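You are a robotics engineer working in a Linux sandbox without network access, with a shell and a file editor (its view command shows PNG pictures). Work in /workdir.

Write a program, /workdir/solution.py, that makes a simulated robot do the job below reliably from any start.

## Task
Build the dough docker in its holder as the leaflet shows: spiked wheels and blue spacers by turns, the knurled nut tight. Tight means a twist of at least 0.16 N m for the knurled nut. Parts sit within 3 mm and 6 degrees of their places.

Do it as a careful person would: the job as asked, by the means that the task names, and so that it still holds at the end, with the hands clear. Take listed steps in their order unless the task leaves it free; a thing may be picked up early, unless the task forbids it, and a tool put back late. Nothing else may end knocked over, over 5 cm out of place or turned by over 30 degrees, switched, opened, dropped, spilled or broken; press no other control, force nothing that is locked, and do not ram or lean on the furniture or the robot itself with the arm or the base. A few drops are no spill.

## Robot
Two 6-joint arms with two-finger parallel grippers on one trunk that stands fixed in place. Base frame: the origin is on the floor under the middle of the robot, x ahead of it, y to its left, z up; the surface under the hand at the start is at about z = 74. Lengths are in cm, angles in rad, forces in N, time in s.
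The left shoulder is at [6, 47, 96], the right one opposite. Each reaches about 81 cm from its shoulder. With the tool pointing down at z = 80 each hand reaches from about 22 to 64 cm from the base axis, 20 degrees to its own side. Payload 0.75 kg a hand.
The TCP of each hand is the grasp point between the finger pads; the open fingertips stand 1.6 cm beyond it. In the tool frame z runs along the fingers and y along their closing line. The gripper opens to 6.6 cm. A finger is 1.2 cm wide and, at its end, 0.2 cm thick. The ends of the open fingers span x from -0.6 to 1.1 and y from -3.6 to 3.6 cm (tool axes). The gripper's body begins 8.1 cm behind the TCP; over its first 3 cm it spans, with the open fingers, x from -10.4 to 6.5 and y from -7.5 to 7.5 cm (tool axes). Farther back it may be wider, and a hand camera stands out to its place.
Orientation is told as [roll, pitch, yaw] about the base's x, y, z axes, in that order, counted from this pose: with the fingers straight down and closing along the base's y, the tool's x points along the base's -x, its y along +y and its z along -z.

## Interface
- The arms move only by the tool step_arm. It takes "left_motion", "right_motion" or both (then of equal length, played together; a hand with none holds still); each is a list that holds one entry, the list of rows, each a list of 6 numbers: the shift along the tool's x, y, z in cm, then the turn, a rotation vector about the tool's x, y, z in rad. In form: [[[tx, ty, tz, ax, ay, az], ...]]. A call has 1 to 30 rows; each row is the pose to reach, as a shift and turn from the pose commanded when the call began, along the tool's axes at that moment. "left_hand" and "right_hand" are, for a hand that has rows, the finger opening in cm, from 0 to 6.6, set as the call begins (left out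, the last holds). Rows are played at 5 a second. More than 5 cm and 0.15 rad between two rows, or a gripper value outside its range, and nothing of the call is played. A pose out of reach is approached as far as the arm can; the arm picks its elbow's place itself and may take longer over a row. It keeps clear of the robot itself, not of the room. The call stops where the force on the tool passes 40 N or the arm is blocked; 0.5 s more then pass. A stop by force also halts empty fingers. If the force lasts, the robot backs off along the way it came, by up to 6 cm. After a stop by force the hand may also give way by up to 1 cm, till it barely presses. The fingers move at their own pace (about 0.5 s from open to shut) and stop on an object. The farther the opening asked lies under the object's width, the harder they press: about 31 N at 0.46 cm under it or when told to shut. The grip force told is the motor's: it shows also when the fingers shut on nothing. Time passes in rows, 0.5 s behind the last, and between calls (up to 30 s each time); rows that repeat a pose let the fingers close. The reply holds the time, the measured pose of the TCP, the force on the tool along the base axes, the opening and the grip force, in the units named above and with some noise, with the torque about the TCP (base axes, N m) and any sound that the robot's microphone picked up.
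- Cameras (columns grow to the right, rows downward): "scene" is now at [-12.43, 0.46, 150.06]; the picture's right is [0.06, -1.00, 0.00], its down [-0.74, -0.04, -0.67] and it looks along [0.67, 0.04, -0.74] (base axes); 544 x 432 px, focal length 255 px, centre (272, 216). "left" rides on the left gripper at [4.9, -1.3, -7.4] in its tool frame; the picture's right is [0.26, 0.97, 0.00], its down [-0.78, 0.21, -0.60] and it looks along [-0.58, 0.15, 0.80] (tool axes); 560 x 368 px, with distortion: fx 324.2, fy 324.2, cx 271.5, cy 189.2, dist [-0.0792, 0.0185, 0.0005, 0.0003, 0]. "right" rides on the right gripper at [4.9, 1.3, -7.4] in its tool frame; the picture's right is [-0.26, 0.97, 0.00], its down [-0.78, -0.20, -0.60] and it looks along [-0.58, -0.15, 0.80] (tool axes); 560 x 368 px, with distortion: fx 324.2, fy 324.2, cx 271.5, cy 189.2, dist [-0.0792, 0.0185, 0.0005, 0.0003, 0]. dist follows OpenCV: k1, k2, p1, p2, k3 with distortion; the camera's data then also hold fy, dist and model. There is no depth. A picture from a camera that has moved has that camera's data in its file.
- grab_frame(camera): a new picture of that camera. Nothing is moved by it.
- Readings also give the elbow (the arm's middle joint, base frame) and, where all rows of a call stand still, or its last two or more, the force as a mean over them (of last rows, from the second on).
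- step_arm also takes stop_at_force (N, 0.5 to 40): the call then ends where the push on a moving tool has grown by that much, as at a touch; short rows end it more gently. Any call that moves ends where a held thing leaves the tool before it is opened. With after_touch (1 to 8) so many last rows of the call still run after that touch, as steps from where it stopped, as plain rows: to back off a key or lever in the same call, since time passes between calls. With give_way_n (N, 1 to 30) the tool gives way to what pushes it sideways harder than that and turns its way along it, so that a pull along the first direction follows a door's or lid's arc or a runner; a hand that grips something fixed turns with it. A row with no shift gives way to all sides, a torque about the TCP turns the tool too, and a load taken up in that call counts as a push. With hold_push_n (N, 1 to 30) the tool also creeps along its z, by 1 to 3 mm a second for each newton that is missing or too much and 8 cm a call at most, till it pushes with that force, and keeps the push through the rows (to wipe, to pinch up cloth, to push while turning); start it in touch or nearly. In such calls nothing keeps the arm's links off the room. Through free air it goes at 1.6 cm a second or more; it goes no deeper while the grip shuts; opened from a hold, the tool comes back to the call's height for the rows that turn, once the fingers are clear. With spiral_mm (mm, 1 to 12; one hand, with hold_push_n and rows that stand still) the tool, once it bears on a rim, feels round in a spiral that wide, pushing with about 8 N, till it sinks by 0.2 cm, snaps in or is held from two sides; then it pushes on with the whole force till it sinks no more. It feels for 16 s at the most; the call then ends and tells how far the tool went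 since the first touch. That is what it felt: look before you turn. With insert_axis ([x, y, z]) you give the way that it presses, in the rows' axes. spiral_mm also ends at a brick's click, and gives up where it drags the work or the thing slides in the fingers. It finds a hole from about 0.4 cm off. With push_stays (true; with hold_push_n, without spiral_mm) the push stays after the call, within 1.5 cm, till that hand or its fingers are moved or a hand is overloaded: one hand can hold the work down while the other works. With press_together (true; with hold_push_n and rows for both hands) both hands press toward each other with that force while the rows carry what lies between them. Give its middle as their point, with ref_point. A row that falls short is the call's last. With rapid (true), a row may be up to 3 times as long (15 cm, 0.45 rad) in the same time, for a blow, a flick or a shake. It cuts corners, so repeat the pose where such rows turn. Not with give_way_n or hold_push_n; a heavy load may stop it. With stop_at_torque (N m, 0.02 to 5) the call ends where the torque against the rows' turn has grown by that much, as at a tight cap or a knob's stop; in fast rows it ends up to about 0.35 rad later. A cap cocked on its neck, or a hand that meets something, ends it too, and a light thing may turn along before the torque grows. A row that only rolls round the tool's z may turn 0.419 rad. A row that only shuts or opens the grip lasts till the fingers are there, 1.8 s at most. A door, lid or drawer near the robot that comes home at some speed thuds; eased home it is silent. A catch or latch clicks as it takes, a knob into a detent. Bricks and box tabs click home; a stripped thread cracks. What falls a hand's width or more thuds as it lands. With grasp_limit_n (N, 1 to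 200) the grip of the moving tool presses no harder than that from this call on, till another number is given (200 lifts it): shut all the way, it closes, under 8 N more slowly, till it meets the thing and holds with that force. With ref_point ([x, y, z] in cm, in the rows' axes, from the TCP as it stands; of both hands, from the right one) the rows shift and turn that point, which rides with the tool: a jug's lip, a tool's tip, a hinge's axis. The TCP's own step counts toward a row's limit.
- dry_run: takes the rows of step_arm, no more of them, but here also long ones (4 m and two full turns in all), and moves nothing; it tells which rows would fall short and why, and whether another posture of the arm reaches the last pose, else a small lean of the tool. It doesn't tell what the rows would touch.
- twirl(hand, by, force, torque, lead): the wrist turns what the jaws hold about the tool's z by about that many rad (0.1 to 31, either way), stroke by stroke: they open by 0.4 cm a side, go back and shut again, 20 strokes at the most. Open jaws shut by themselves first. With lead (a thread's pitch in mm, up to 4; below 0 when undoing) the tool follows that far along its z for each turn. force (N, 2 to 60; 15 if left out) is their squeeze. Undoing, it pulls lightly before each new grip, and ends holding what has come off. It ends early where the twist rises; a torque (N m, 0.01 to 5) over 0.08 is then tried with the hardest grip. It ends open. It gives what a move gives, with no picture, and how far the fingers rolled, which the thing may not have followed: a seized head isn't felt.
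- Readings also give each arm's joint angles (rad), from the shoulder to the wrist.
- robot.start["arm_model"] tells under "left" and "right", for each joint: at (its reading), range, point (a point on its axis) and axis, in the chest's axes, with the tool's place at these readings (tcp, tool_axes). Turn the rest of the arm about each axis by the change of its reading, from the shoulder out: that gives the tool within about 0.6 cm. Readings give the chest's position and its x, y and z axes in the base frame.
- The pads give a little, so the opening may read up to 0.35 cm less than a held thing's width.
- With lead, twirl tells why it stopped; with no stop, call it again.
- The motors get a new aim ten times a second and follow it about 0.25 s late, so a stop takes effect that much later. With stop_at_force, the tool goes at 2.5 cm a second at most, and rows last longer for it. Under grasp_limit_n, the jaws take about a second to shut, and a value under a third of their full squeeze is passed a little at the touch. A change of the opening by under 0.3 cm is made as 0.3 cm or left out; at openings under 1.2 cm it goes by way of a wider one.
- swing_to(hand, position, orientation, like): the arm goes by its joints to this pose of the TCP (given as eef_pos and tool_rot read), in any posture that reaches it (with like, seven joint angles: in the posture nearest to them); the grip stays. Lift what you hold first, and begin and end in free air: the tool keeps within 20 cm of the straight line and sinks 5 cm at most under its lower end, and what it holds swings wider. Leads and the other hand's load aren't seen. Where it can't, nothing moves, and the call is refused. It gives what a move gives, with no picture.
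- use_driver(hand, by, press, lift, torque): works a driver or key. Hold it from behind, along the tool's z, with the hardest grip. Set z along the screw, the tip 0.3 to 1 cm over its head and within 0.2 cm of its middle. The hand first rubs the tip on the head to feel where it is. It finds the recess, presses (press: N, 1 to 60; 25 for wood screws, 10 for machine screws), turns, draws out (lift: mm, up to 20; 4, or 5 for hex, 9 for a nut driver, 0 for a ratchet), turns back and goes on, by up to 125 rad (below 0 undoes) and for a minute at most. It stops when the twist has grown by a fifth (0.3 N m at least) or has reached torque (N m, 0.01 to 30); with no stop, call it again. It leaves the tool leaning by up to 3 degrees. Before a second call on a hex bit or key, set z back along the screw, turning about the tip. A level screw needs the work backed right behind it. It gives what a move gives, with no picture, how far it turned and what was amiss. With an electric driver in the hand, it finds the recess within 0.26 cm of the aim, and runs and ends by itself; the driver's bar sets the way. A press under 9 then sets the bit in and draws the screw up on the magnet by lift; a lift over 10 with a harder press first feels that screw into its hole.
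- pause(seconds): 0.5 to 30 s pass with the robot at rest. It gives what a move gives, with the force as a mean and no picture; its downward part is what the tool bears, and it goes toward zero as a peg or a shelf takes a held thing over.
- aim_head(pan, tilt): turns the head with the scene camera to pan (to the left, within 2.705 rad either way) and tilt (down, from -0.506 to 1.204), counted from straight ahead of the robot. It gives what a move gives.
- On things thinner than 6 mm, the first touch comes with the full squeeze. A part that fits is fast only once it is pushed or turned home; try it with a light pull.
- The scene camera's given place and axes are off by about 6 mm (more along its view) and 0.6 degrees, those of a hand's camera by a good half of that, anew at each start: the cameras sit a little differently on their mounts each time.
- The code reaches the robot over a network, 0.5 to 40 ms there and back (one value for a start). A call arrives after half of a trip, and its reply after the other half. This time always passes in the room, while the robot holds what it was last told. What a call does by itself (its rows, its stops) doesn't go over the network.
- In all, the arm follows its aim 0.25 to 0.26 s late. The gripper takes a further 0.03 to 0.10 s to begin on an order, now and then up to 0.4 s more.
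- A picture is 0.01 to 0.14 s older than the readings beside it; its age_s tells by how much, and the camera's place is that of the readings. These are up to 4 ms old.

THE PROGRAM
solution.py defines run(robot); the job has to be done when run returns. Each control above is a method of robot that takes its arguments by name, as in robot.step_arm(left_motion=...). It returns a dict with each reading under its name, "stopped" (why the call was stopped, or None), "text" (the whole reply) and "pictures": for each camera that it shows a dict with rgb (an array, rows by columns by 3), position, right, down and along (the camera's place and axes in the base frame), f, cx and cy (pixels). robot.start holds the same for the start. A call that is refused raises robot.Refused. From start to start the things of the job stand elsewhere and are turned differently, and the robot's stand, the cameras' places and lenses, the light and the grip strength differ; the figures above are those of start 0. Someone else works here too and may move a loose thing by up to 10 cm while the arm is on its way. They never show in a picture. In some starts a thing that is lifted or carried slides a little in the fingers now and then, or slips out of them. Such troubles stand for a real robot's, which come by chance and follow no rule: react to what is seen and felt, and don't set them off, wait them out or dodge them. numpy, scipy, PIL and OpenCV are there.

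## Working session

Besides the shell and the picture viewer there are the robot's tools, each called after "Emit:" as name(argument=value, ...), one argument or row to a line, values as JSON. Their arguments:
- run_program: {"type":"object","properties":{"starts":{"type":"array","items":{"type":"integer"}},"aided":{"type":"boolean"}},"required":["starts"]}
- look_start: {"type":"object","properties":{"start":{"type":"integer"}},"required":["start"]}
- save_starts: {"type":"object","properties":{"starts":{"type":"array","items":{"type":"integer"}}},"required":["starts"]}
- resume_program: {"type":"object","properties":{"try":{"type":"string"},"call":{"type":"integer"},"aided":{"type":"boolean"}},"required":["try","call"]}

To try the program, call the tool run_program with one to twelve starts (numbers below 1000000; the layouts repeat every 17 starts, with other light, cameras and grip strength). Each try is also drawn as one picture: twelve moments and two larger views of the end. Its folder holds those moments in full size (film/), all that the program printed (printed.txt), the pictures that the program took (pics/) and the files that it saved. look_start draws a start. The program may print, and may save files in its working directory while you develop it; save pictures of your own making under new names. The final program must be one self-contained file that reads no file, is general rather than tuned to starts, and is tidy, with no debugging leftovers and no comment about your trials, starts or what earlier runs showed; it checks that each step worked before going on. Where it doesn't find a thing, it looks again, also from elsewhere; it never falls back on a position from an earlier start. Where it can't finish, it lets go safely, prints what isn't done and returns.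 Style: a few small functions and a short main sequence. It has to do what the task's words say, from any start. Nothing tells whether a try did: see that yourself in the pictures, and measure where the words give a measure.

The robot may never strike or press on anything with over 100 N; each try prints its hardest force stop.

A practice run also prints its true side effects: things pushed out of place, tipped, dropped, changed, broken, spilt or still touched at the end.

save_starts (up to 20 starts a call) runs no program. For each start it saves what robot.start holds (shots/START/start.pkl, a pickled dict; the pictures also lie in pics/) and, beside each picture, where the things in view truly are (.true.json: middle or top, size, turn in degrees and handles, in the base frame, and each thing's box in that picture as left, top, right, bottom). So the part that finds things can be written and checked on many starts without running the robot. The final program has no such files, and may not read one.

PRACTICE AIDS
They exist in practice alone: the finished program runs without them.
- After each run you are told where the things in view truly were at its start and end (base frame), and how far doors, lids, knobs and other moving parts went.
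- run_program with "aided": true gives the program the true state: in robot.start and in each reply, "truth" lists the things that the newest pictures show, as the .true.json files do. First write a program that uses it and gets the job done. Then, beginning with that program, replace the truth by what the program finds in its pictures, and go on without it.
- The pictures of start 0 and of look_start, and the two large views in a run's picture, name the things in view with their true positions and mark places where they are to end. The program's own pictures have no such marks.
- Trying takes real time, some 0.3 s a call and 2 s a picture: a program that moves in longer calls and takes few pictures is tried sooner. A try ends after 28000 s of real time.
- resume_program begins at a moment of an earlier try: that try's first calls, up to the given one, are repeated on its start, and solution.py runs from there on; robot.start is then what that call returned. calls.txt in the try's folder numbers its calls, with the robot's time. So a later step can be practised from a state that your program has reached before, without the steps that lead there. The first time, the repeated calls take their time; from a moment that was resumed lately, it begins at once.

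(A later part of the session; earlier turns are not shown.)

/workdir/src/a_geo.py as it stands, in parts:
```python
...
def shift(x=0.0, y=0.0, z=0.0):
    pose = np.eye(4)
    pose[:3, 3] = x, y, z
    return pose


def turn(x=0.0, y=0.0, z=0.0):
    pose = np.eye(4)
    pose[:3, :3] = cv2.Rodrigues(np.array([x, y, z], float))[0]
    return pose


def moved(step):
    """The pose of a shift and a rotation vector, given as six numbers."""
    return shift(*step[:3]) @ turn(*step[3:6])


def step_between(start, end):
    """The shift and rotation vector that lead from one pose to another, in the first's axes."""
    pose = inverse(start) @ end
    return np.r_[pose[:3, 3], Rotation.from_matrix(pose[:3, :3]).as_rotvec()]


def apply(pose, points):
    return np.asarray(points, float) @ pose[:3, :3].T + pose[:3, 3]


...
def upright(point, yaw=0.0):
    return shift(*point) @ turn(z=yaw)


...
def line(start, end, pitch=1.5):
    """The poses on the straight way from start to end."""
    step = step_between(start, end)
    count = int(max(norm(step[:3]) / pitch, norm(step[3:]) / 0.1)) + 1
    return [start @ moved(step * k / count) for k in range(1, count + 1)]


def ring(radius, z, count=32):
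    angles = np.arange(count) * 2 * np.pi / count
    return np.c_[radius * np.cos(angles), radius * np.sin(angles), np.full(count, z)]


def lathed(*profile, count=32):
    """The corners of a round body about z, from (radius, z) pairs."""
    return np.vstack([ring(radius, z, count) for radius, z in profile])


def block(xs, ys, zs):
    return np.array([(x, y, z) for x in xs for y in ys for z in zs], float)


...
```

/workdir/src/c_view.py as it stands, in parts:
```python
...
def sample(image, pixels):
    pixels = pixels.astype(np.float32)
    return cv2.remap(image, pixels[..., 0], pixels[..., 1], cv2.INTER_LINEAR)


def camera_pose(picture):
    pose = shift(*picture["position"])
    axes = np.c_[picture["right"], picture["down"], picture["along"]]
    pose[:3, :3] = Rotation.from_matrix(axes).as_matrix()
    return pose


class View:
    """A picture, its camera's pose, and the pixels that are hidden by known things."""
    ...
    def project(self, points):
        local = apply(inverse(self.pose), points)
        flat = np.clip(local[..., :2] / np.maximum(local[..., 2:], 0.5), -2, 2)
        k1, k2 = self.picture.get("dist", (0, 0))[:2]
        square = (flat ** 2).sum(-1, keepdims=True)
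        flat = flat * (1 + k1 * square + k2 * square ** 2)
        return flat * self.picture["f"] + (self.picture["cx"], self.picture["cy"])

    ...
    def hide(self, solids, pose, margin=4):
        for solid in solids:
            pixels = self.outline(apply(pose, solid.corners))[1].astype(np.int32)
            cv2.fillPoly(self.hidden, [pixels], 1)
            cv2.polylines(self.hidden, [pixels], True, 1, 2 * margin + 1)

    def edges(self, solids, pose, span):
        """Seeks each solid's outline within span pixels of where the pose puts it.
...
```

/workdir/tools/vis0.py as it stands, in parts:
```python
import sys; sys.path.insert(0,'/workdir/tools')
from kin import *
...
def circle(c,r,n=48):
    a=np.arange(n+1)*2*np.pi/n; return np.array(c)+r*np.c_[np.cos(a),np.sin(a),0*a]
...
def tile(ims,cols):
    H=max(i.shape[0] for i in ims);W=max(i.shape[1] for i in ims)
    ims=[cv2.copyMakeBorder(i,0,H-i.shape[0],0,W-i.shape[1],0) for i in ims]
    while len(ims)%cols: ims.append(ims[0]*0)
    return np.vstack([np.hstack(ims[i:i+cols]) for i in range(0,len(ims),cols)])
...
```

View /workdir/v/a.png

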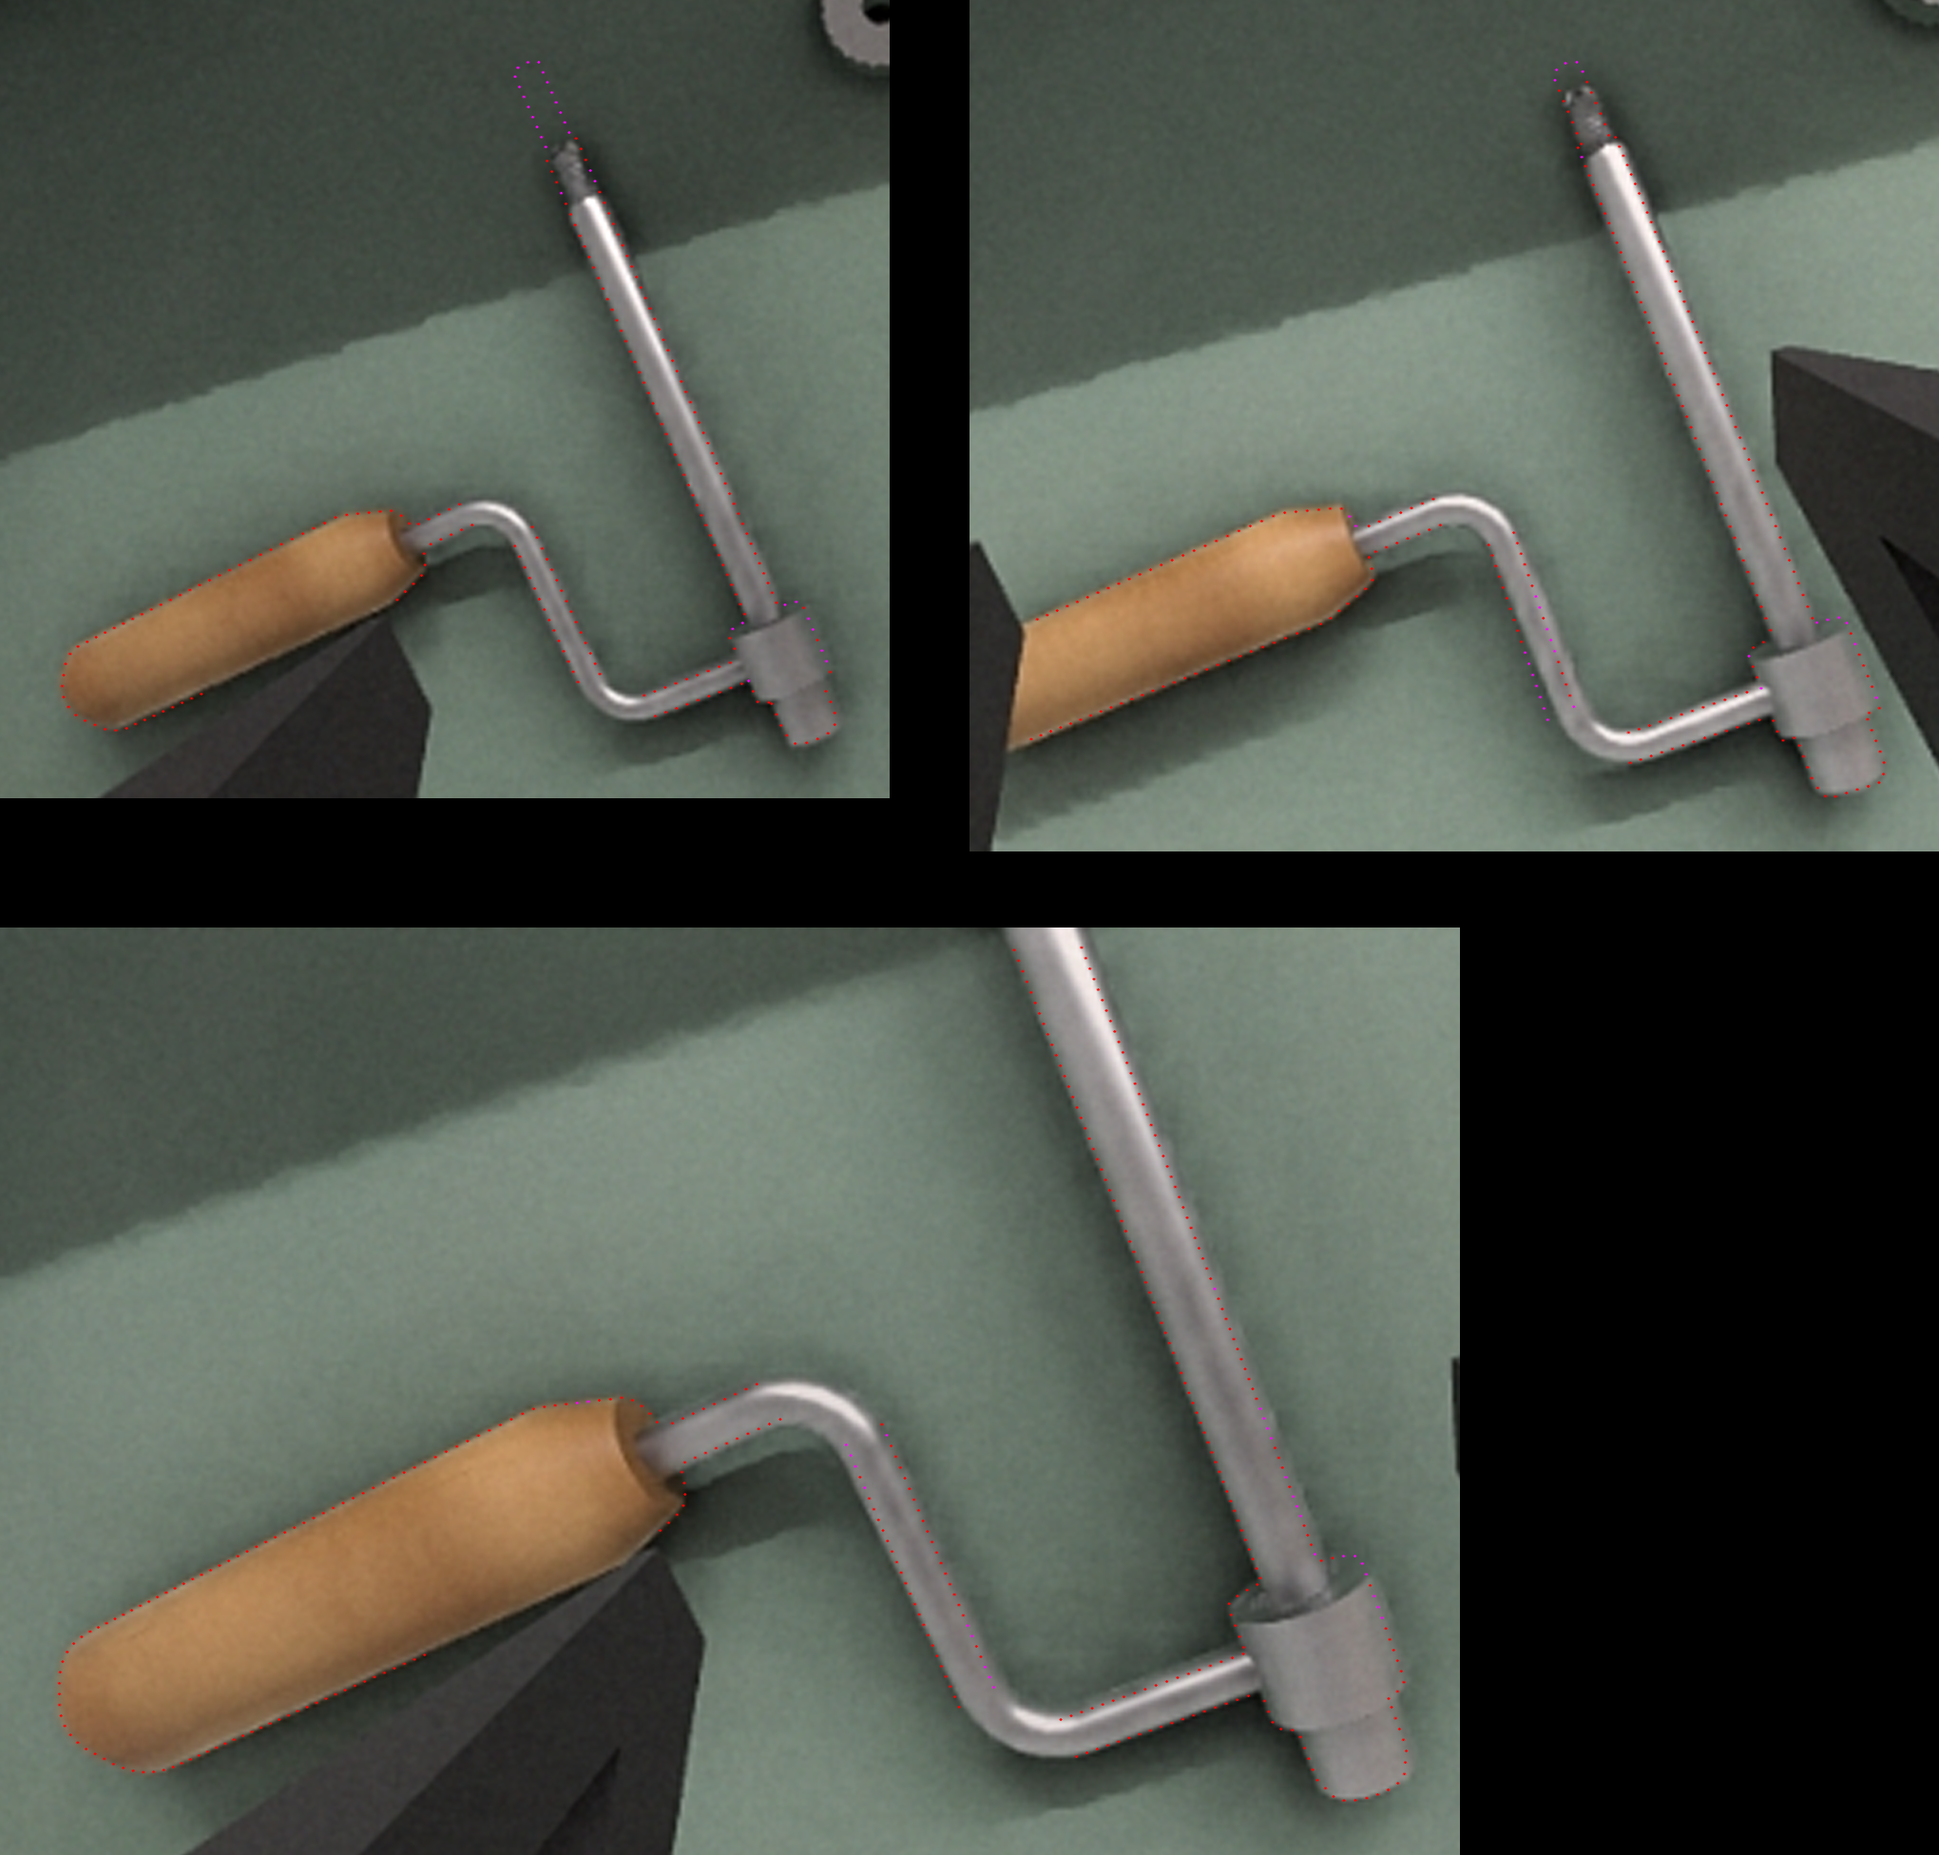

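```bash
cd /workdir; cat > src/b_models.py <<'E'


# ---------------------------------------------------------------- the things

# A solid is convex. Its edge lists the changes of (light, green, blue) of which one is met on
# leaving it, each scaled to 1; against numbers the solids behind that edge, 0 for none.
Solid = namedtuple("Solid", "corners edge against", defaults=(None, (0,)))
# A kind of thing: its solids, its patches of colour from above, the height at which they lie,
# the turns in which it is sought, its radius and its thickness.
Kind = namedtuple("Kind", "name solids patches level turns radius thickness", defaults=(0, 0))
# Something that stands in a hand's way: a rectangle grown by a radius, up to a height.
Obstacle = namedtuple("Obstacle", "pose half radius top")

TO_GREEN, TO_LIGHT, TO_DARK, FROM_BLUE = [(0, 25, 0)], [(5, 0, 0)], [(-5, 0, 0)], [(0, 0, -5)]
TO_ANY = TO_GREEN + TO_LIGHT + TO_DARK
DARK, STEEL, CREAM, BLUE, WOOD = range(5)
ALONG_X = turn(y=np.pi / 2)

SOCKET, RING_TOP, RING_RADIUS = shift(-7.5, 0, 0), 2.6, 1.8
PLATE = block((-12.5, 12.5), (-5, 5), (0.2, 0.95))
HOLDER = Kind("holder", [
    Solid(PLATE, TO_GREEN),
    Solid(apply(SOCKET, ring(RING_RADIUS, RING_TOP)), TO_DARK, (0, 1)),
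    Solid(apply(SOCKET, ring(0.845, RING_TOP)), TO_LIGHT, (2,)),
    Solid(block((6, 8.44), (-2.19, 2.19), (1, 10.7)), TO_GREEN),
], {DARK: [PLATE], STEEL: [apply(SOCKET, ring(RING_RADIUS, 0))]}, 1.0, np.radians(range(0, 360, 4)))

# The frame's origin is the foot of its stub; z runs up the axle and x along the handle.
AXLE_TOP, WIRE_X, HANDLE_Z = 16.0, 4.8, 8.4
HANDLE = apply(shift(z=HANDLE_Z) @ ALONG_X, lathed((0.9, 8.1), (1.3, 9.3), (1.3, 18.4), (0.9, 19.1)))
FRAME_SOLIDS = [
    Solid(lathed((0.55, 0), (0.72, 0.3), (0.72, 1.4)), TO_ANY),
    Solid(lathed((0.45, 3.2), (0.45, 14.8)), TO_ANY),
    Solid(lathed((0.36, 14.8), (0.36, AXLE_TOP)), TO_ANY),
    Solid(apply(shift(z=2.3) @ ALONG_X, lathed((0.32, 1), (0.32, WIRE_X - 0.8))), TO_ANY),
    Solid(apply(shift(x=WIRE_X), lathed((0.32, 3.1), (0.32, HANDLE_Z - 0.8))), TO_ANY),
    Solid(apply(shift(z=HANDLE_Z) @ ALONG_X, lathed((0.32, WIRE_X + 0.8), (0.32, 8.1))), TO_ANY),
    Solid(lathed((1.0, 1.4), (1.0, 3.2)), TO_ANY),
    Solid(HANDLE, [(0, 0, 3)]),
]


def lying_frame(side):
    """The frame lying on one side or the other, with its pose within that kind's axes."""
    lying = shift(-8, 8 * side, 1.0) @ turn(y=-0.02) @ turn(x=side * np.pi / 2)
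    solids = [solid._replace(corners=apply(lying, solid.corners), edge=TO_GREEN) for solid in FRAME_SOLIDS]
    patches = {STEEL: [solid.corners for solid in solids[:-1]], WOOD: [solids[-1].corners]}
    return Kind("frame", solids, patches, 1.2, np.radians(range(0, 360, 4))), lying


LYING_FRAMES = [lying_frame(1), lying_frame(-1)]

SPIKES = [apply(shift(z=0.7) @ turn(z=k * np.pi / 6) @ ALONG_X, lathed((0.26, 1.7), (0.11, 2.8), count=8))
          for k in range(12)]
WHEEL = Kind("wheel", [Solid(spike, TO_DARK) for spike in SPIKES] + [
    Solid(lathed((1.75, 0.3), (1.75, 1.1))),
    Solid(ring(0.53, 1.4), TO_LIGHT, (13,)),
], {CREAM: SPIKES + [ring(1.75, 0)]}, 0.9, np.radians(range(0, 30, 6)), 2.8, 1.4)
SPACER = Kind("spacer", [
    Solid(lathed((1.0, 0), (1.0, 1.0)), FROM_BLUE),
    Solid(ring(0.55, 1.0), TO_LIGHT, (1,)),
], {BLUE: [ring(1.0, 0)]}, 0.7, [0.0], 1.0, 1.0)
NUT = Kind("nut", [
    Solid(ring(1.31, 1.5), TO_GREEN + TO_DARK),
    Solid(ring(0.42, 1.5), TO_LIGHT, (1,)),
], {STEEL: [ring(1.31, 0)]}, 1.4, [0.0], 1.35, 1.5)
STACK = [WHEEL, SPACER] * 4 + [WHEEL]

TIP = block((-0.2, 0.8), (0, 0.17), (1.65,))
KNUCKLE = np.array([(-1.47, 0.35, -2), (1.6, 0.35, -2), (-1.47, 1.78, -2), (1.5, 1.78, -2)])


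def finger_solids(opening):
    """The ends of the two fingers, then the rest of them, in the tool's axes."""
    middle = (TIP.mean(0) + 3 * KNUCKLE) / 4 + (TIP[[0, 2, 1, 3]] - TIP.mean(0)) / 4
    pieces = [(np.r_[TIP, middle], TO_LIGHT), (np.r_[middle, block((-3.2, 2.6), (0.5, 3.6), (-5.5,))], None)]
    return [Solid((corners + (0, opening / 2, 0)) * (1, side, 1), edge)
            for corners, edge in pieces for side in (1, -1)]
E
cat > src/d_arm.py <<'E'


# ---------------------------------------------------------------- the arms

UPPER_ARM, FOREARM, HAND = np.array([5.955, 0, 30]), 30.0, 19.98
LOWEST = np.array([-3.0, -1.7, 0.3, -3.0, 0.15, -3.03])
HIGHEST = np.array([3.0, 1.2, 3.05, 3.0, 2.17, 3.03])
SPARE = np.array([0.1, 0.1, 0.33, 0.2, 0.15, 0.1])
OPEN = 6.6
# Balls (x, y, z, radius) that enclose the hand, and a finger whose pad lies at y = 0.
HAND_BALLS = np.array([(0, 5.5, -9.2, 2.4), (0, -5.5, -9.2, 2.4), (0, 0, -10, 3.2), (4.7, 1, -8.6, 2.2),
                       (4.7, -1, -8.6, 2.2), (-6, 0, -12.2, 3), (-10, 0, -12.2, 3.2), (0, 0, -15, 4), (0, 0, -20, 4)])
FINGER_BALLS = np.array([(0.3, 0.1, 1.2, 0.55), (0.25, 0.45, 0.2, 0.9), (0.1, 0.9, -1.6, 1.4),
                         (0, 1.5, -4.2, 2.3), (0, 2, -7, 2.3)])


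class Arm:
    """An arm with soft, sticky joints whose readings are off by fixed errors.

    Joints are given as they are read; poses as they truly are.
    """

    def __init__(self, robot, side):
        self.robot, self.side = robot, side
        self.shoulder = np.array([6, 47 if side == "left" else -47, 96.0])
        self.errors = np.zeros(12)  # of the six joints, then of the camera's mount
        self.sag = np.zeros(6)
        self.load = np.zeros((0, 4))
        self.read(robot.start)
        self.aim = self.forward(self.joints)
        self.mount = inverse(self.aim) @ camera_pose(robot.start["pictures"][side])

    def links(self, joints):
        """The poses of the elbow and of the TCP."""
        elbow = shift(*self.shoulder) @ turn(z=joints[0]) @ turn(y=joints[1]) @ shift(*UPPER_ARM) @ turn(y=joints[2])
        wrist = elbow @ shift(z=FOREARM) @ turn(z=joints[3]) @ turn(y=joints[4]) @ turn(z=joints[5])
        return elbow, wrist @ shift(z=HAND)

    def forward(self, joints):
        return self.links(joints)[1]

    def backward(self, pose):
        x, y, z = pose[:3, 3] - HAND * pose[:3, 2] - self.shoulder
        upper, kink = norm(UPPER_ARM), np.arctan2(UPPER_ARM[0], UPPER_ARM[2])
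        bend = np.arccos(np.clip((x * x + y * y + z * z - upper ** 2 - FOREARM ** 2) / (2 * upper * FOREARM), -1, 1))
        pitch = np.arctan2(np.hypot(x, y), z) - np.arctan2(FOREARM * np.sin(bend), upper + FOREARM * np.cos(bend))
        wrist = turn(y=-pitch - bend) @ turn(z=-np.arctan2(y, x)) @ pose
        return np.array([np.arctan2(y, x), pitch - kink, bend + kink, np.arctan2(wrist[1, 2], wrist[0, 2]),
                         np.arccos(np.clip(wrist[2, 2], -1, 1)), np.arctan2(wrist[2, 1], -wrist[2, 0])])

    def joints_for(self, pose):
        return self.backward(pose) - self.errors[:6]

    def reaches(self, pose, spare=1.0):
        joints = self.joints_for(pose)
        return (joints > LOWEST + spare * SPARE).all() and (joints < HIGHEST - spare * SPARE).all()

    @property
    def pose(self):
        return self.forward(self.joints + self.errors[:6])

    def camera(self, joints, errors):
        return self.forward(joints + errors[:6]) @ self.mount @ moved(errors[6:])

    def balls(self, joints, opening=None):
        """Balls that enclose the forearm, the hand and its load."""
        elbow, pose = self.links(joints + self.errors[:6])
        finger = FINGER_BALLS + (0, (self.opening if opening is None else opening) / 2, 0, 0)
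        hand = np.r_[HAND_BALLS, finger, finger * (1, -1, 1, 1), self.load]
        forearm = apply(elbow, [(0, 0, z) for z in (0, 8, 16, 24)])
        return np.r_[np.c_[apply(pose, hand[:, :3]), hand[:, 3]], np.c_[forearm, [4] * 4]]

    def read(self, reply):
        pose = shift(*reply[self.side + "_eef_pos"])
        pose[:3, :3] = Rotation.from_euler("xyz", reply[self.side + "_tool_rot"]).as_matrix()
        self.joints = self.backward(pose @ turn(y=np.pi))
        self.opening = reply[self.side + "_opening"]
        self.reply = reply

    def look(self):
        picture = self.robot.grab_frame(camera=self.side)["pictures"][self.side]
        self.joints = self.backward(camera_pose(picture) @ inverse(self.mount))
        view = View(picture, self.camera(self.joints, self.errors))
        view.joints = self.joints
        return view

    def friction(self, joints):
        """How far the aim must lead each joint to move it."""
        reach = norm(self.forward(joints)[:2, 3] - self.shoulder[:2])
        return np.array([4, 2 + 0.15 * reach, 4.5, 1.5, 1.5, 4]) / 1000

    def anchor(self):
        """Takes the aim to be where the arm is, after the robot has set it by itself."""
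        self.aim = self.forward(self.joints - self.sag)

    def play(self, aims, opening=None, **options):
        """Plays the aims as rows; tells whether all were played."""
        for first in range(0, len(aims), 30):
            rows = aims[first:first + 30]
            call = {self.side + "_motion": [[step_between(self.aim, pose).tolist() for pose in rows]]}
            if opening is not None:
                call[self.side + "_hand"] = float(opening)
            self.read(self.robot.step_arm(**call, **options))
            self.aim = rows[-1]
            if self.reply["stopped"] or "out of reach" in self.reply["text"]:
                self.anchor()
                return False
        return True

    def grip(self, opening, rows=4):
        self.play([self.aim] * rows, opening)

    def follow(self, path, opening=None, free=True):
        """Moves through a list of joint angles, leading each joint by its friction.

        In free air, what is left of the lag is taken as the sag of the joints.
        """
        aims, before = [self.aim], self.joints
        for joints in np.clip(path, LOWEST, HIGHEST):
            way = np.sign(joints - before) * (abs(joints - before) > 0.0008)
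            lead, before = way * self.friction(joints), joints
            aim = self.forward(joints - self.sag + lead)
            step = step_between(aims[-1], aim)
            aims += [aim] if norm(step[:3]) < 4.9 and norm(step[3:]) < 0.147 else line(aims[-1], aim, 4.5)
        played = self.play(aims[1:] + aims[-1:], opening)
        if played and free:
            self.sag += (self.joints - joints) * abs(way)
        return played

    def slide(self, goal, opening=None, free=True, pitch=1.5):
        """Moves straight to a pose."""
        return self.follow([self.joints_for(pose) for pose in line(self.pose, goal, pitch)], opening, free)

    def miss(self, goal):
        step = step_between(self.pose, goal)
        return max(norm(step[:3]), 6 * norm(step[3:]))

    def settle(self, goal, within=0.1, tries=4):
        """Moves straight to a pose and corrects till the readings show that it is there."""
        for _ in range(tries):
            if self.miss(goal) < within:
                return True
            self.slide(goal)
        return self.miss(goal) < within
E
cat > src/e_maps.py <<'E'


# ---------------------------------------------------------------- the table from above

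CELL, CORNER = 0.25, np.array([12.0, -62.0])
GRID = np.moveaxis(np.mgrid[:300, :496], 0, 2) * CELL + CORNER


def cell(point):
    return tuple(np.clip(np.round((np.asarray(point)[..., :2] - CORNER) / CELL).astype(int),
                         0, np.array(GRID.shape[:2]) - 1).T)


def disc(radius):
    size = 2 * int(radius / CELL) + 1
    return cv2.getStructuringElement(cv2.MORPH_ELLIPSE, (size, size))


class Overhead:
    """A view laid out at a height over the table, as shares of the colours that things have."""

    def __init__(self, view, level):
        pixels = view.project(np.dstack([GRID, np.full(GRID.shape[:2], TABLE + level)]))
        self.seen = sample(1 - view.hidden, pixels) > 0
        light, green, blue = cv2.split(sample(view.colour, pixels))
        smooth = cv2.blur(green, (9, 9)) - 0.3 * cv2.blur(abs(blue), (9, 9))
        self.colours = np.zeros((5, *light.shape), np.float32)
        self.table = np.zeros_like(self.seen)
        if self.seen.sum() < 100:
            return
        table = self.seen & (smooth >= np.percentile(smooth[self.seen], 75))
        other = np.clip((np.median(green[table]) - green - 0.025) / 0.05, 0, 1)
        blue = blue - np.median(blue[table])
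        around = cv2.medianBlur(np.clip(light * 40, 0, 255).astype(np.uint8), 41) / 40
        self.colours[BLUE] = np.clip((blue - 0.15) / 0.2, 0, 1)
        self.colours[WOOD] = np.clip((-blue - 0.3) / 0.2, 0, 1)
        grey = other * (1 - self.colours[BLUE]) * (1 - self.colours[WOOD])
        self.colours[DARK] = other * np.clip((np.percentile(light[table], 90) + 0.1 - light) / 0.2, 0, 1)
        self.colours[STEEL] = grey * np.clip((light - around + 0.5) / 0.3, 0, 1)
        self.colours[CREAM] = grey * np.clip((light - around) / 0.15, 0, 1)
        self.table = self.seen & (other < 0.5) & (self.colours[BLUE] < 0.5)

    def matches(self, kind, least):
        """The places where the kind's patches show, and not around them: (score, pose), best first."""
        reach = int(max(norm(patch[:, :2], axis=1).max() for patch in sum(kind.patches.values(), [])) / CELL) + 8
        coarse = 2 if reach > 30 else 1
        shrink = lambda image: cv2.blur(np.float32(image), (coarse, coarse))[::coarse, ::coarse]
        images = {colour: shrink(self.colours[colour] * self.seen) for colour in kind.patches}
        scores = np.zeros((len(kind.turns), *shrink(self.seen).shape), np.float32)
        for score, yaw in zip(scores, kind.turns):
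            for colour, patches in kind.patches.items():
                shape = np.zeros((2 * reach + 1,) * 2, np.uint8)
                for patch in patches:
                    corners = apply(turn(z=yaw), patch)[:, 1::-1] / CELL + reach
                    cv2.fillConvexPoly(shape, cv2.convexHull(np.int32(corners * 16)), 1, shift=4)
                around = cv2.dilate(shape, disc(1.3)) - cv2.dilate(shape, disc(0.3))
                kernel = shrink(shape) / shrink(shape).sum() - shrink(around) / shrink(around).sum()
                score += cv2.filter2D(images[colour], -1, kernel, borderType=cv2.BORDER_CONSTANT) / len(images)
        best = scores.max(0)
        peaks = np.argwhere((best > least) & (best == cv2.dilate(best, disc(max(kind.radius, 1.5)))))
        found = [(best[i, j], upright([*GRID[i * coarse, j * coarse], TABLE], kind.turns[scores[:, i, j].argmax()]))
                 for i, j in peaks]
        return sorted(found, key=lambda match: -match[0])
E
cat > tools/lib.py <<'E'
import sys,json,glob,pickle,time; sys.path.insert(0,'/workdir/tools')
exec(''.join(open(f).read() for f in sorted(glob.glob('/workdir/src/[a-y]_*.py'))))
from vis0 import tile
np.set_printoptions(precision=3,suppress=True,linewidth=170)
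def load(f):
    pic=json.load(open(f+'.json')); pic['rgb']=cv2.imread(f+'.png')[:,:,::-1].copy(); return View(pic,camera_pose(pic))
def show(v,solids,pose,sc=3,span=2,pad=15,im=None,crop=True):
    if im is None: im=cv2.resize(v.picture['rgb'][:,:,::-1],None,fx=sc,fy=sc,interpolation=cv2.INTER_CUBIC)
    f=v.edges(solids,pose,span)
    if not f: return im
    P,px,n,g=f; u=v.project(P)
    for a,b,k in zip(u,px,g):
        cv2.circle(im,tuple(map(int,np.round(((a+.5)*sc-.5)*16))),12,(0,0,255) if k and norm(a-b)<1.2 else (0,255,255),-1,cv2.LINE_AA,4)
    if not crop: return im
    lo=np.maximum(u.min(0)-pad,0).astype(int)*sc; hi=(u.max(0)+pad).astype(int)*sc
    return im[lo[1]:hi[1],lo[0]:hi[0]]
class Fake:
    def __init__(s,start): s.start=start
def start(s): return pickle.load(open(f'/workdir/shots/{s}/start.pkl','rb'))
def things(s):
    th={}
    for f in glob.glob(f'/workdir/shots/{s}/pics/*.true.json'):
        for t in json.load(open(f))['things']: th[(t['name'],tuple(t['centre']))]=t
    return list(th.values())
E
cat > /tmp/t1.py <<'E'
exec(open('/workdir/tools/lib.py').read())
ims=[];off=[]
for s in range(17):
    st=start(s)
    for side in('left','right'):
        a=Arm(Fake(st),side); v=View(st['pictures'][side],a.camera(a.joints,a.errors))
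        f=v.fit(finger_solids(a.opening),a.pose,[.3,.3,.3,.01,.01,.01],(16,10,6,3,2))
        cam=inverse(f.pose)@v.pose
        d=cam[:3,3]-a.mount[:3,3]; off.append(np.r_[d,step_between(a.mount,cam)])
        print(s,side,a.mount[:3,3],round(f.support,2),d,step_between(a.mount,cam))
        if s in(0,5,9):
            im=show(v,finger_solids(a.opening),f.pose,1,crop=False); v.hide(finger_solids(a.opening),f.pose); im[v.hidden>0,0]=160; ims.append(im)
off=np.array(off); print(off[::2].mean(0),off[1::2].mean(0),off.std(0),sep='\n')
cv2.imwrite('/workdir/v/a.png',tile(ims,2))
E
python3 /tmp/t1.py
```

```text
0 left [ 4.743 -1.144 -7.381] 1.0 [-0.066 -0.252  0.183] [-0.26  -0.11   0.147  0.006  0.007 -0.003]
0 right [ 4.862  1.298 -7.396] 0.99 [-0.069  0.132 -0.14 ] [ 0.145  0.11  -0.093  0.006 -0.007  0.001]
1 left [ 4.99  -1.279 -7.406] 0.46 [-0.536  0.164  0.629] [ 0.022  0.076  0.839 -0.005 -0.003  0.006]
1 right [ 4.854  1.287 -7.381] 0.57 [ 0.063 -0.192  0.984] [-0.2   -0.597  0.783  0.003  0.007  0.003]
2 left [ 4.96  -1.431 -7.38 ] 1.0 [-0.391  0.115  0.38 ] [ 0.011  0.1    0.548  0.    -0.001  0.005]
2 right [ 4.864  1.303 -7.401] 1.0 [0.273 0.164 0.13 ] [ 0.089 -0.323 -0.078  0.009 -0.001  0.007]
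3 left [ 4.687 -1.233 -7.4  ] 0.64 [ 0.108 -0.252  0.25 ] [-0.216 -0.284  0.1    0.004 -0.     0.004]
3 right [ 4.844  1.268 -7.371] 0.69 [-0.498  0.267  0.073] [ 0.386  0.288  0.305  0.004  0.006 -0.003]
4 left [ 4.716 -1.406 -7.406] 0.98 [ 0.228 -0.01   0.047] [ 0.048 -0.206 -0.095  0.008  0.003 -0.004]
4 right [ 4.849  1.285 -7.394] 1.0 [ 0.209  0.128 -0.538] [ 0.07   0.133 -0.571  0.008 -0.003  0.005]
5 left [ 4.857 -1.175 -7.402] 0.98 [ 0.081 -0.27  -0.318] [-0.239  0.071 -0.344  0.003  0.003  0.005]
5 right [ 4.846  1.279 -7.393] 0.99 [-0.077 -0.059 -0.095] [-0.037  0.128 -0.023  0.004  0.003 -0.001]
6 left [ 4.95  -1.159 -7.372] 0.88 [-0.26   0.033  0.318] [-0.035  0.017  0.41   0.006 -0.013  0.012]
6 right [ 4.855  1.294 -7.393] 0.7 [-0.356 -0.382  0.414] [-0.279  0.107  0.596  0.008 -0.006  0.011]
7 left [ 4.683 -1.29  -7.392] 1.0 [-0.162 -0.162  0.274] [-0.199 -0.071  0.289 -0.     0.005  0.003]
7 right [ 4.864  1.309 -7.375] 0.64 [0.268 0.154 0.08 ] [ 0.08  -0.288 -0.113 -0.004 -0.001 -0.   ]
8 left [ 4.97  -1.149 -7.372] 0.59 [ 0.097 -0.079 -0.851] [-0.053  0.415 -0.751  0.014  0.006 -0.024]
8 right [ 4.815  1.305 -7.385] 0.66 [-0.481 -0.122  0.401] [ 0.006  0.159  0.618  0.001  0.007 -0.008]
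9 left [ 5.053 -1.312 -7.382] 1.0 [-0.329 -0.258 -0.182] [-0.334  0.31   0.004  0.001  0.006 -0.003]
9 right [ 4.857  1.283 -7.398] 0.98 [-0.336 -0.249  0.336] [-0.155  0.112  0.501  0.004 -0.001  0.003]
10 left [ 4.743 -1.33  -7.396] 0.98 [ 0.127  0.261 -0.025] [ 0.285 -0.03  -0.052 -0.     0.003 -0.   ]
10 right [ 4.853  1.276 -7.387] 0.97 [ 0.109 -0.08   0.149] [-0.105 -0.157  0.069 -0.    -0.002  0.001]
11 left [ 4.863 -1.461 -7.416] 0.7 [-0.176  0.004 -0.103] [-0.042  0.199  0.019  0.01   0.004 -0.011]
11 right [ 4.843  1.283 -7.369] 0.98 [-0.174  0.107  0.18 ] [ 0.148  0.006  0.229  0.     0.001 -0.004]
12 left [ 4.683 -1.29  -7.418] 0.99 [ 0.107 -0.173 -0.052] [-0.14  -0.087 -0.13   0.006  0.004 -0.002]
12 right [ 4.866  1.306 -7.374] 1.0 [ 0.142  0.27  -0.216] [ 0.225 -0.037 -0.297  0.004 -0.005 -0.003]
13 left [ 4.997 -1.212 -7.374] 0.95 [-0.044 -0.097  0.271] [-0.104 -0.147  0.229  0.004  0.001  0.   ]
13 right [ 4.872  1.271 -7.406] 1.0 [ 0.265  0.103 -0.089] [ 0.032 -0.175 -0.24  -0.     0.    -0.005]
14 left [ 4.847 -1.099 -7.363] 0.66 [-0.014 -0.387 -0.109] [-0.377 -0.003 -0.138  0.007  0.013 -0.017]
14 right [ 4.893  1.296 -7.362] 0.71 [ 0.042 -0.348 -0.441] [-0.348  0.301 -0.324 -0.004  0.009 -0.003]
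15 left [ 4.761 -1.478 -7.41 ] 1.0 [ 0.449 -0.028 -0.061] [ 0.087 -0.317 -0.313  0.003  0.003 -0.003]
15 right [ 4.893  1.276 -7.381] 1.0 [-0.07   0.092 -0.059] [ 0.107  0.07  -0.021  0.004 -0.003 -0.001]
16 left [ 4.775 -1.133 -7.387] 0.7 [-0.242 -0.21   0.05 ] [-0.265  0.115  0.147 -0.003  0.012 -0.008]
16 right [ 4.835  1.262 -7.329] 0.84 [ 0.562  0.135 -0.618] [-0.014 -0.094 -0.841  0.003 -0.002 -0.001]
[-0.06  -0.094  0.041 -0.107  0.003  0.053  0.004  0.003 -0.002]
[-0.007  0.007  0.033  0.009 -0.015  0.029  0.003  0.     0.   ]
[0.265 0.191 0.351 0.182 0.21  0.391 0.004 0.005 0.007]
```

View /workdir/v/a.png

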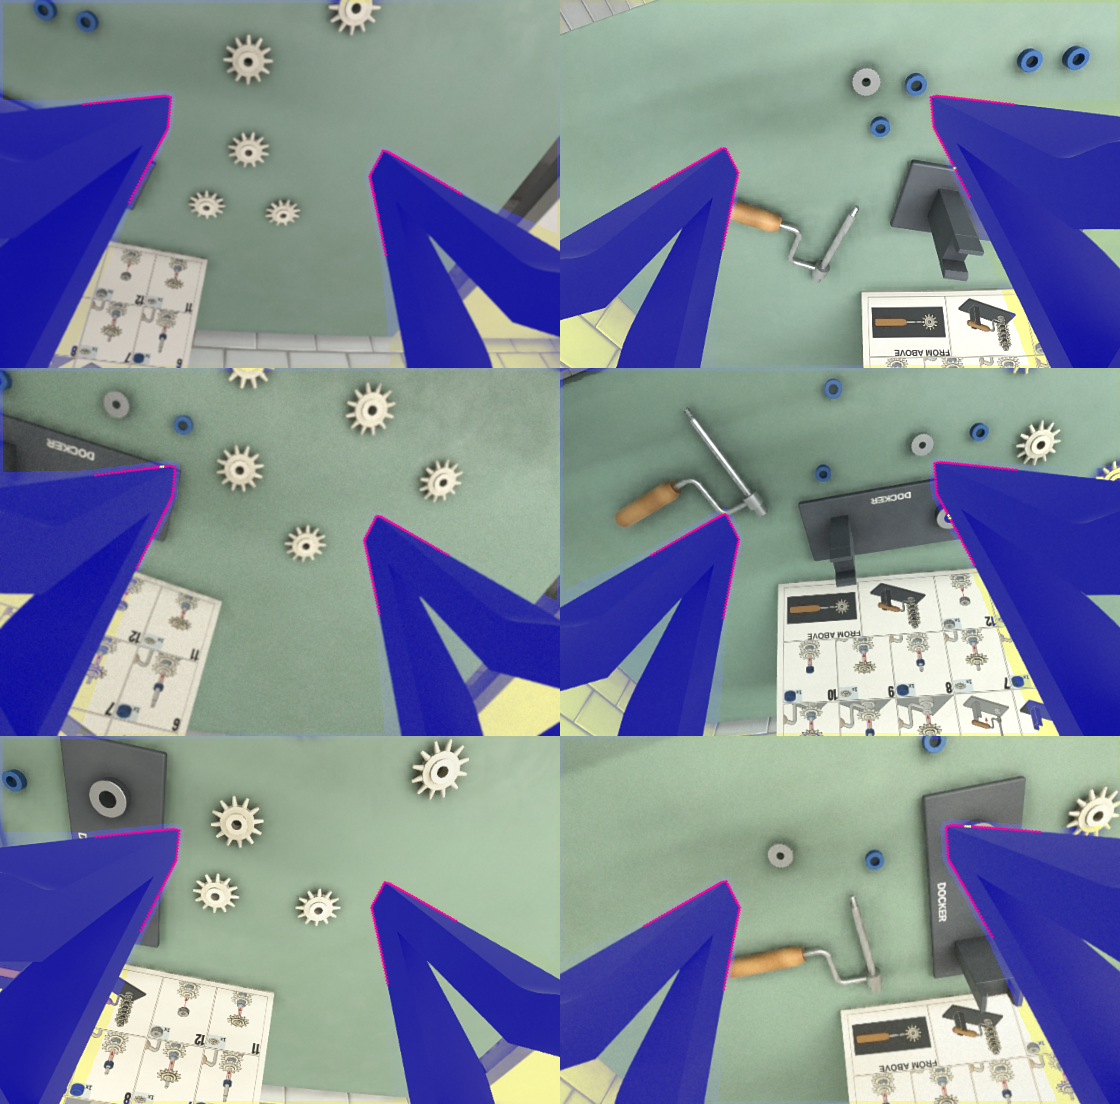

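```bash
cd /workdir; cat > /tmp/t2.py <<'E'
exec(open('/workdir/tools/lib.py').read())
for s in (2,13):
    log=[e for e in pickle.load(open(f'/workdir/runs/010_start{s}/log.pkl','rb')) if e['kind']=='pic']
    for side in('left','right'):
        a=Arm(Fake(start(s)),side); M=[]
        for e in log:
            if e['side']==side:
                a.read(e['r']); M.append(step_between(a.mount,inverse(a.pose)@camera_pose(e['pic'])))
        print(s,side,np.mean(M,0),np.std(M,0))
rng=np.random.default_rng(0); off=[]
for s in range(17):
    st=start(s)
    for side in('left','right'):
        a=Arm(Fake(st),side); v=View(st['pictures'][side],a.camera(a.joints,a.errors)); t=time.time()
        fs=[v.fit(finger_solids(a.opening),a.pose@shift(*d),[.4,.4,.4,.008,.008,.008],(24,16,10,6,3,2)) for d in [(0,0,0)]+list(np.r_[np.eye(3),-np.eye(3)]*.4)]
        f=max(fs,key=lambda f:f.support); cam=inverse(f.pose)@v.pose
        print(s,side,np.array([f.support for f in fs]),cam[:3,3],step_between(a.mount,cam)[3:],round(time.time()-t,2)); off.append(np.r_[cam[:3,3],step_between(a.mount,cam)[3:]])
off=np.array(off); print(off[::2].mean(0),off[1::2].mean(0),off[::2].std(0),off[1::2].std(0),sep='\n')
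E
python3 /tmp/t2.py
```

```text
2 left [ 0.111  0.128  0.054 -0.    -0.     0.   ] [0.144 0.083 0.074 0.001 0.001 0.001]
2 right [-0.013 -0.002  0.023  0.    -0.    -0.001] [0.012 0.018 0.014 0.001 0.001 0.001]
13 left [-0.113  0.123  0.029 -0.001  0.001  0.001] [0.073 0.116 0.048 0.001 0.001 0.001]
13 right [ 0.02   0.     0.025 -0.002 -0.     0.   ] [0.015 0.015 0.013 0.001 0.001 0.001]
0 left [1.    1.    1.    1.    1.    0.883 1.   ] [ 4.685 -1.387 -7.195] [ 0.005  0.006 -0.004] 0.1
0 right [0.993 0.993 0.882 0.993 0.993 0.993 0.993] [ 4.802  1.42  -7.536] [ 0.006 -0.006  0.001] 0.1
1 left [0.946 0.96  0.423 0.953 0.295 0.953 0.658] [ 4.334 -1.159 -7.075] [-0.     0.002  0.005] 0.1
1 right [1.    0.549 1.    1.    1.    0.696 1.   ] [ 5.337  0.945 -7.222] [ 0.004 -0.     0.004] 0.1
2 left [1.    1.    0.776 1.    1.    1.    1.   ] [ 4.567 -1.316 -6.997] [ 0.    -0.001  0.005] 0.1
2 right [1.    0.339 1.    0.684 1.    1.    1.   ] [ 5.144  1.468 -7.265] [ 0.008 -0.001  0.007] 0.09
3 left [0.876 0.252 0.985 0.636 0.876 0.196 0.875] [ 5.    -1.744 -7.616] [0.005 0.001 0.001] 0.1
3 right [0.993 0.993 0.872 0.993 0.235 0.993 0.697] [ 4.303  1.603 -7.331] [ 0.005 -0.     0.002] 0.1
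4 left [0.985 0.985 0.985 0.986 0.978 0.986 0.971] [ 4.95  -1.409 -7.366] [ 0.008  0.002 -0.005] 0.1
4 right [1.    1.    0.866 1.    1.    1.    1.   ] [ 5.071  1.41  -7.929] [ 0.007 -0.002  0.005] 0.09
5 left [0.977 0.71  0.977 0.977 0.977 0.977 0.977] [ 4.946 -1.441 -7.723] [0.002 0.002 0.005] 0.09
5 right [0.978 0.978 0.978 0.978 0.986 0.978 0.986] [ 4.771  1.227 -7.486] [ 0.004  0.002 -0.001] 0.09
6 left [0.992 0.992 0.992 1.    1.    0.884 1.   ] [ 4.858 -1.556 -7.651] [ 0.005  0.002 -0.004] 0.1
6 right [0.577 0.625 0.994 0.426 0.608 0.413 0.584] [ 4.424  0.823 -6.672] [ 0.004 -0.008  0.002] 0.09
7 left [1. 1. 1. 1. 1. 1. 1.] [ 4.524 -1.443 -7.118] [-0.     0.004  0.003] 0.1
7 right [1.    0.543 1.    0.589 1.    1.    1.   ] [ 5.387  1.67  -7.667] [-0.007  0.001 -0.005] 0.09
8 left [0.918 0.918 0.541 0.918 0.533 0.912 0.912] [ 4.807 -0.811 -7.074] [-0.     0.003  0.005] 0.09
8 right [0.658 0.764 0.658 0.704 0.678 0.658 0.675] [ 4.317  1.239 -7.016] [ 0.     0.002 -0.002] 0.1
9 left [1.   1.   1.   1.   1.   0.88 1.  ] [ 4.728 -1.557 -7.568] [ 0.001  0.004 -0.003] 0.09
9 right [0.98  0.98  0.98  0.98  0.459 0.577 0.98 ] [ 4.523  1.035 -7.058] [ 0.004 -0.001  0.003] 0.1
10 left [0.978 0.971 0.625 0.978 0.978 0.978 0.971] [ 4.871 -1.063 -7.422] [-0.     0.002 -0.   ] 0.1
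10 right [0.972 0.664 0.972 0.972 0.972 0.972 0.965] [ 4.962  1.191 -7.239] [ 0.    -0.002  0.001] 0.1
11 left [0.993 0.993 0.631 0.993 0.993 0.993 0.993] [ 4.575 -1.244 -7.004] [0.004 0.003 0.003] 0.1
11 right [0.979 0.979 0.87  0.979 0.979 0.979 0.979] [ 4.67   1.391 -7.185] [-0.     0.001 -0.004] 0.1
12 left [0.992 0.993 0.993 0.993 0.993 0.993 0.993] [ 4.796 -1.46  -7.465] [ 0.006  0.003 -0.003] 0.1
12 right [1. 1. 1. 1. 1. 1. 1.] [ 5.016  1.565 -7.595] [ 0.003 -0.004 -0.002] 0.1
13 left [0.951 0.951 0.951 0.951 0.951 0.951 0.951] [ 4.956 -1.312 -7.101] [0.003 0.001 0.   ] 0.1
13 right [1. 1. 1. 1. 1. 1. 1.] [ 5.138  1.372 -7.496] [-0.     0.    -0.005] 0.1
14 left [1.    0.638 1.    1.    1.    0.506 1.   ] [ 5.143 -1.627 -7.83 ] [ 0.002  0.004 -0.005] 0.1
14 right [0.969 0.977 0.962 0.977 0.694 0.697 0.984] [ 4.873  1.111 -7.934] [-0.004 -0.004  0.014] 0.1
15 left [1.    0.623 1.    1.    1.    1.    1.   ] [ 5.215 -1.498 -7.472] [ 0.003  0.002 -0.003] 0.1
15 right [1. 1. 1. 1. 1. 1. 1.] [ 4.827  1.364 -7.44 ] [ 0.003 -0.003 -0.001] 0.1
16 left [0.971 0.971 0.971 0.971 0.695 0.971 0.971] [ 4.534 -1.208 -7.505] [-0.001  0.001  0.007] 0.1
16 right [0.96  0.664 0.627 0.96  0.952 0.952 0.952] [ 5.404  1.372 -7.951] [ 0.004 -0.    -0.003] 0.09
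[ 4.793 -1.367 -7.364  0.003  0.002  0.   ]
[ 4.881  1.306 -7.413  0.002 -0.001  0.001]
[0.229 0.218 0.262 0.003 0.002 0.004]
[0.342 0.224 0.337 0.004 0.003 0.005]
```

```bash
cd /workdir; cat > /tmp/t3.py <<'E'
exec(open('/workdir/tools/lib.py').read())
import kin
for s in (2,13):
    log=[e for e in pickle.load(open(f'/workdir/runs/010_start{s}/log.pkl','rb')) if e['kind']=='pic']
    for side in('left','right'):
        a=Arm(Fake(start(s)),side); M=[]; m=np.array([4.855,1.29*(1 if side=='right' else -1),-7.385])
        for e in log:
            if e['side']==side:
                a.read(e['r']); F=a.forward(kin.joints(side,e['r']))
                M.append(np.r_[np.array(e['pic']['position'])-apply(a.pose,m),a.pose[:3,3]-F[:3,3],np.array(e['pic']['position'])-apply(F,m)])
        print(s,side,'\n',np.mean(M,0),'\n',np.std(M,0))
for s in range(17):
    st=start(s); o=[]
    for side in('left','right'):
        a=Arm(Fake(st),side);F=a.forward(kin.joints(side,st)); m=np.array([4.855,1.29*(1 if side=='right' else -1),-7.385])
        o+=[a.pose[:3,3]-F[:3,3],np.array(st['pictures'][side]['position'])-apply(F,m)]
    print(s,*o)
print(start(0)['arm_model']['left']); print(start(0).keys())
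E
python3 /tmp/t3.py
```

```text
2 left 
 [-0.125 -0.132  0.     0.009  0.006 -0.002 -0.117 -0.127 -0.005] 
 [0.015 0.014 0.015 0.029 0.03  0.023 0.028 0.02  0.028]
2 right 
 [ 0.003  0.006 -0.003 -0.004  0.002  0.002 -0.001  0.007 -0.002] 
 [0.014 0.016 0.014 0.031 0.031 0.043 0.032 0.029 0.043]
13 left 
 [-0.134  0.063  0.001 -0.003 -0.01   0.02  -0.136  0.054  0.019] 
 [0.014 0.015 0.013 0.032 0.02  0.038 0.028 0.017 0.043]
13 right 
 [ 0.006 -0.002  0.002  0.001  0.004  0.02   0.005  0.001  0.019] 
 [0.016 0.012 0.015 0.03  0.024 0.042 0.029 0.02  0.042]
0 [0.05  0.027 0.022] [0.155 0.153 0.01 ] [-0.005 -0.013 -0.035] [-0.008 -0.005 -0.021]
1 [-0.018 -0.01  -0.02 ] [-0.165 -0.001 -0.005] [-0.022  0.019 -0.046] [-0.008  0.016 -0.042]
2 [-0.01   0.043  0.035] [-0.117 -0.102  0.028] [ 0.031 -0.008 -0.012] [ 0.014  0.009 -0.001]
3 [0.035 0.002 0.04 ] [0.196 0.061 0.05 ] [ 0.018 -0.001  0.042] [ 0.026 -0.024  0.026]
4 [ 0.032  0.058 -0.069] [ 0.18  -0.091 -0.052] [ 0.042 -0.01  -0.03 ] [ 0.043 -0.014 -0.024]
5 [0.027 0.025 0.009] [0.018 0.136 0.023] [-0.003  0.024  0.006] [0.008 0.019 0.013]
6 [-0.051 -0.026  0.016] [-0.144  0.111  0.008] [ 0.011 -0.005  0.015] [0.006 0.003 0.018]
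7 [ 0.005  0.007 -0.012] [ 0.17   0.014 -0.011] [-0.013  0.024  0.002] [-0.037  0.038 -0.016]
8 [-0.009 -0.013  0.018] [-0.132  0.121  0.002] [-0.02  -0.027  0.017] [ 0.018 -0.01   0.014]
9 [ 0.001 -0.01  -0.064] [-0.19  -0.053 -0.064] [ 0.008 -0.012 -0.071] [ 0.014 -0.001 -0.057]
10 [-0.036 -0.041 -0.013] [ 0.06  -0.085 -0.015] [-0.01   0.013 -0.006] [-0.011 -0.002 -0.005]
11 [ 0.017 -0.013 -0.033] [ 0.003 -0.191 -0.008] [0.014 0.026 0.041] [0.014 0.029 0.016]
12 [-0.001 -0.049  0.013] [ 0.163 -0.05   0.038] [-0.052  0.004  0.023] [-0.059  0.014  0.016]
13 [ 0.013 -0.003  0.042] [-0.134  0.073  0.03 ] [0.004 0.012 0.034] [-0.032  0.01   0.04 ]
14 [ 0.016 -0.006  0.027] [ 0.009  0.185 -0.002] [ 0.037 -0.037  0.08 ] [-0.008 -0.035  0.053]
15 [-0.05   0.    -0.022] [ 0.042 -0.192 -0.003] [-0.015  0.03  -0.006] [-0.045  0.022 -0.006]
16 [ 0.019  0.007 -0.002] [ 0.088  0.163 -0.006] [0.011 0.011 0.046] [ 0.026 -0.024 -0.012]
{'at': [0.54419, -0.00471, 0.0, 1.59453, 0.0, 1.57376, 0.54262], 'range': [[-3.05433, 3.05433], [-1.81514, 1.22173], [0.0, 0.0], [0.03491, 3.10669], [-3.05433, 3.05433], [-1.8326, 2.19911], [-3.05433, 3.05433]], 'point': [[6.0, 47.0, -4.8], [6.0, 47.0, 0.0], [6.0, 47.0, 0.0], [10.97, 43.99, 30.03], [28.08, 33.64, 29.65], [36.63, 28.46, 29.46], [36.44, 28.58, 18.98]], 'axis': [[0.0, 0.0, -1.0], [0.5178, 0.8555, 0.0], [0.0, 0.0, 0.0], [0.5178, 0.8555, 0.0], [-0.8554, 0.5177, 0.0191], [0.5178, 0.8555, 0.0001], [0.0187, -0.0114, 0.9998]], 'slides': [False, False, False, False, False, False, False], 'tcp': [36.27, 28.69, 9.49], 'tool_axes': [[-0.9998, 0.0008, 0.018], [0.001, 0.9999, 0.0114], [-0.018, 0.0114, -0.9998]]}
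dict_keys(['stopped', 'text', 'clock', 'left_eef_pos', 'left_tool_rot', 'left_contact_force', 'left_torque', 'left_opening', 'left_gripper_force', 'left_joint angles', 'left_elbow', 'right_eef_pos', 'right_tool_rot', 'right_contact_force', 'right_torque', 'right_opening', 'right_gripper_force', 'right_joint angles', 'right_elbow', 'chest position', 'chest axes', 'head pan, tilt', 'pictures', 'arm_model'])
```

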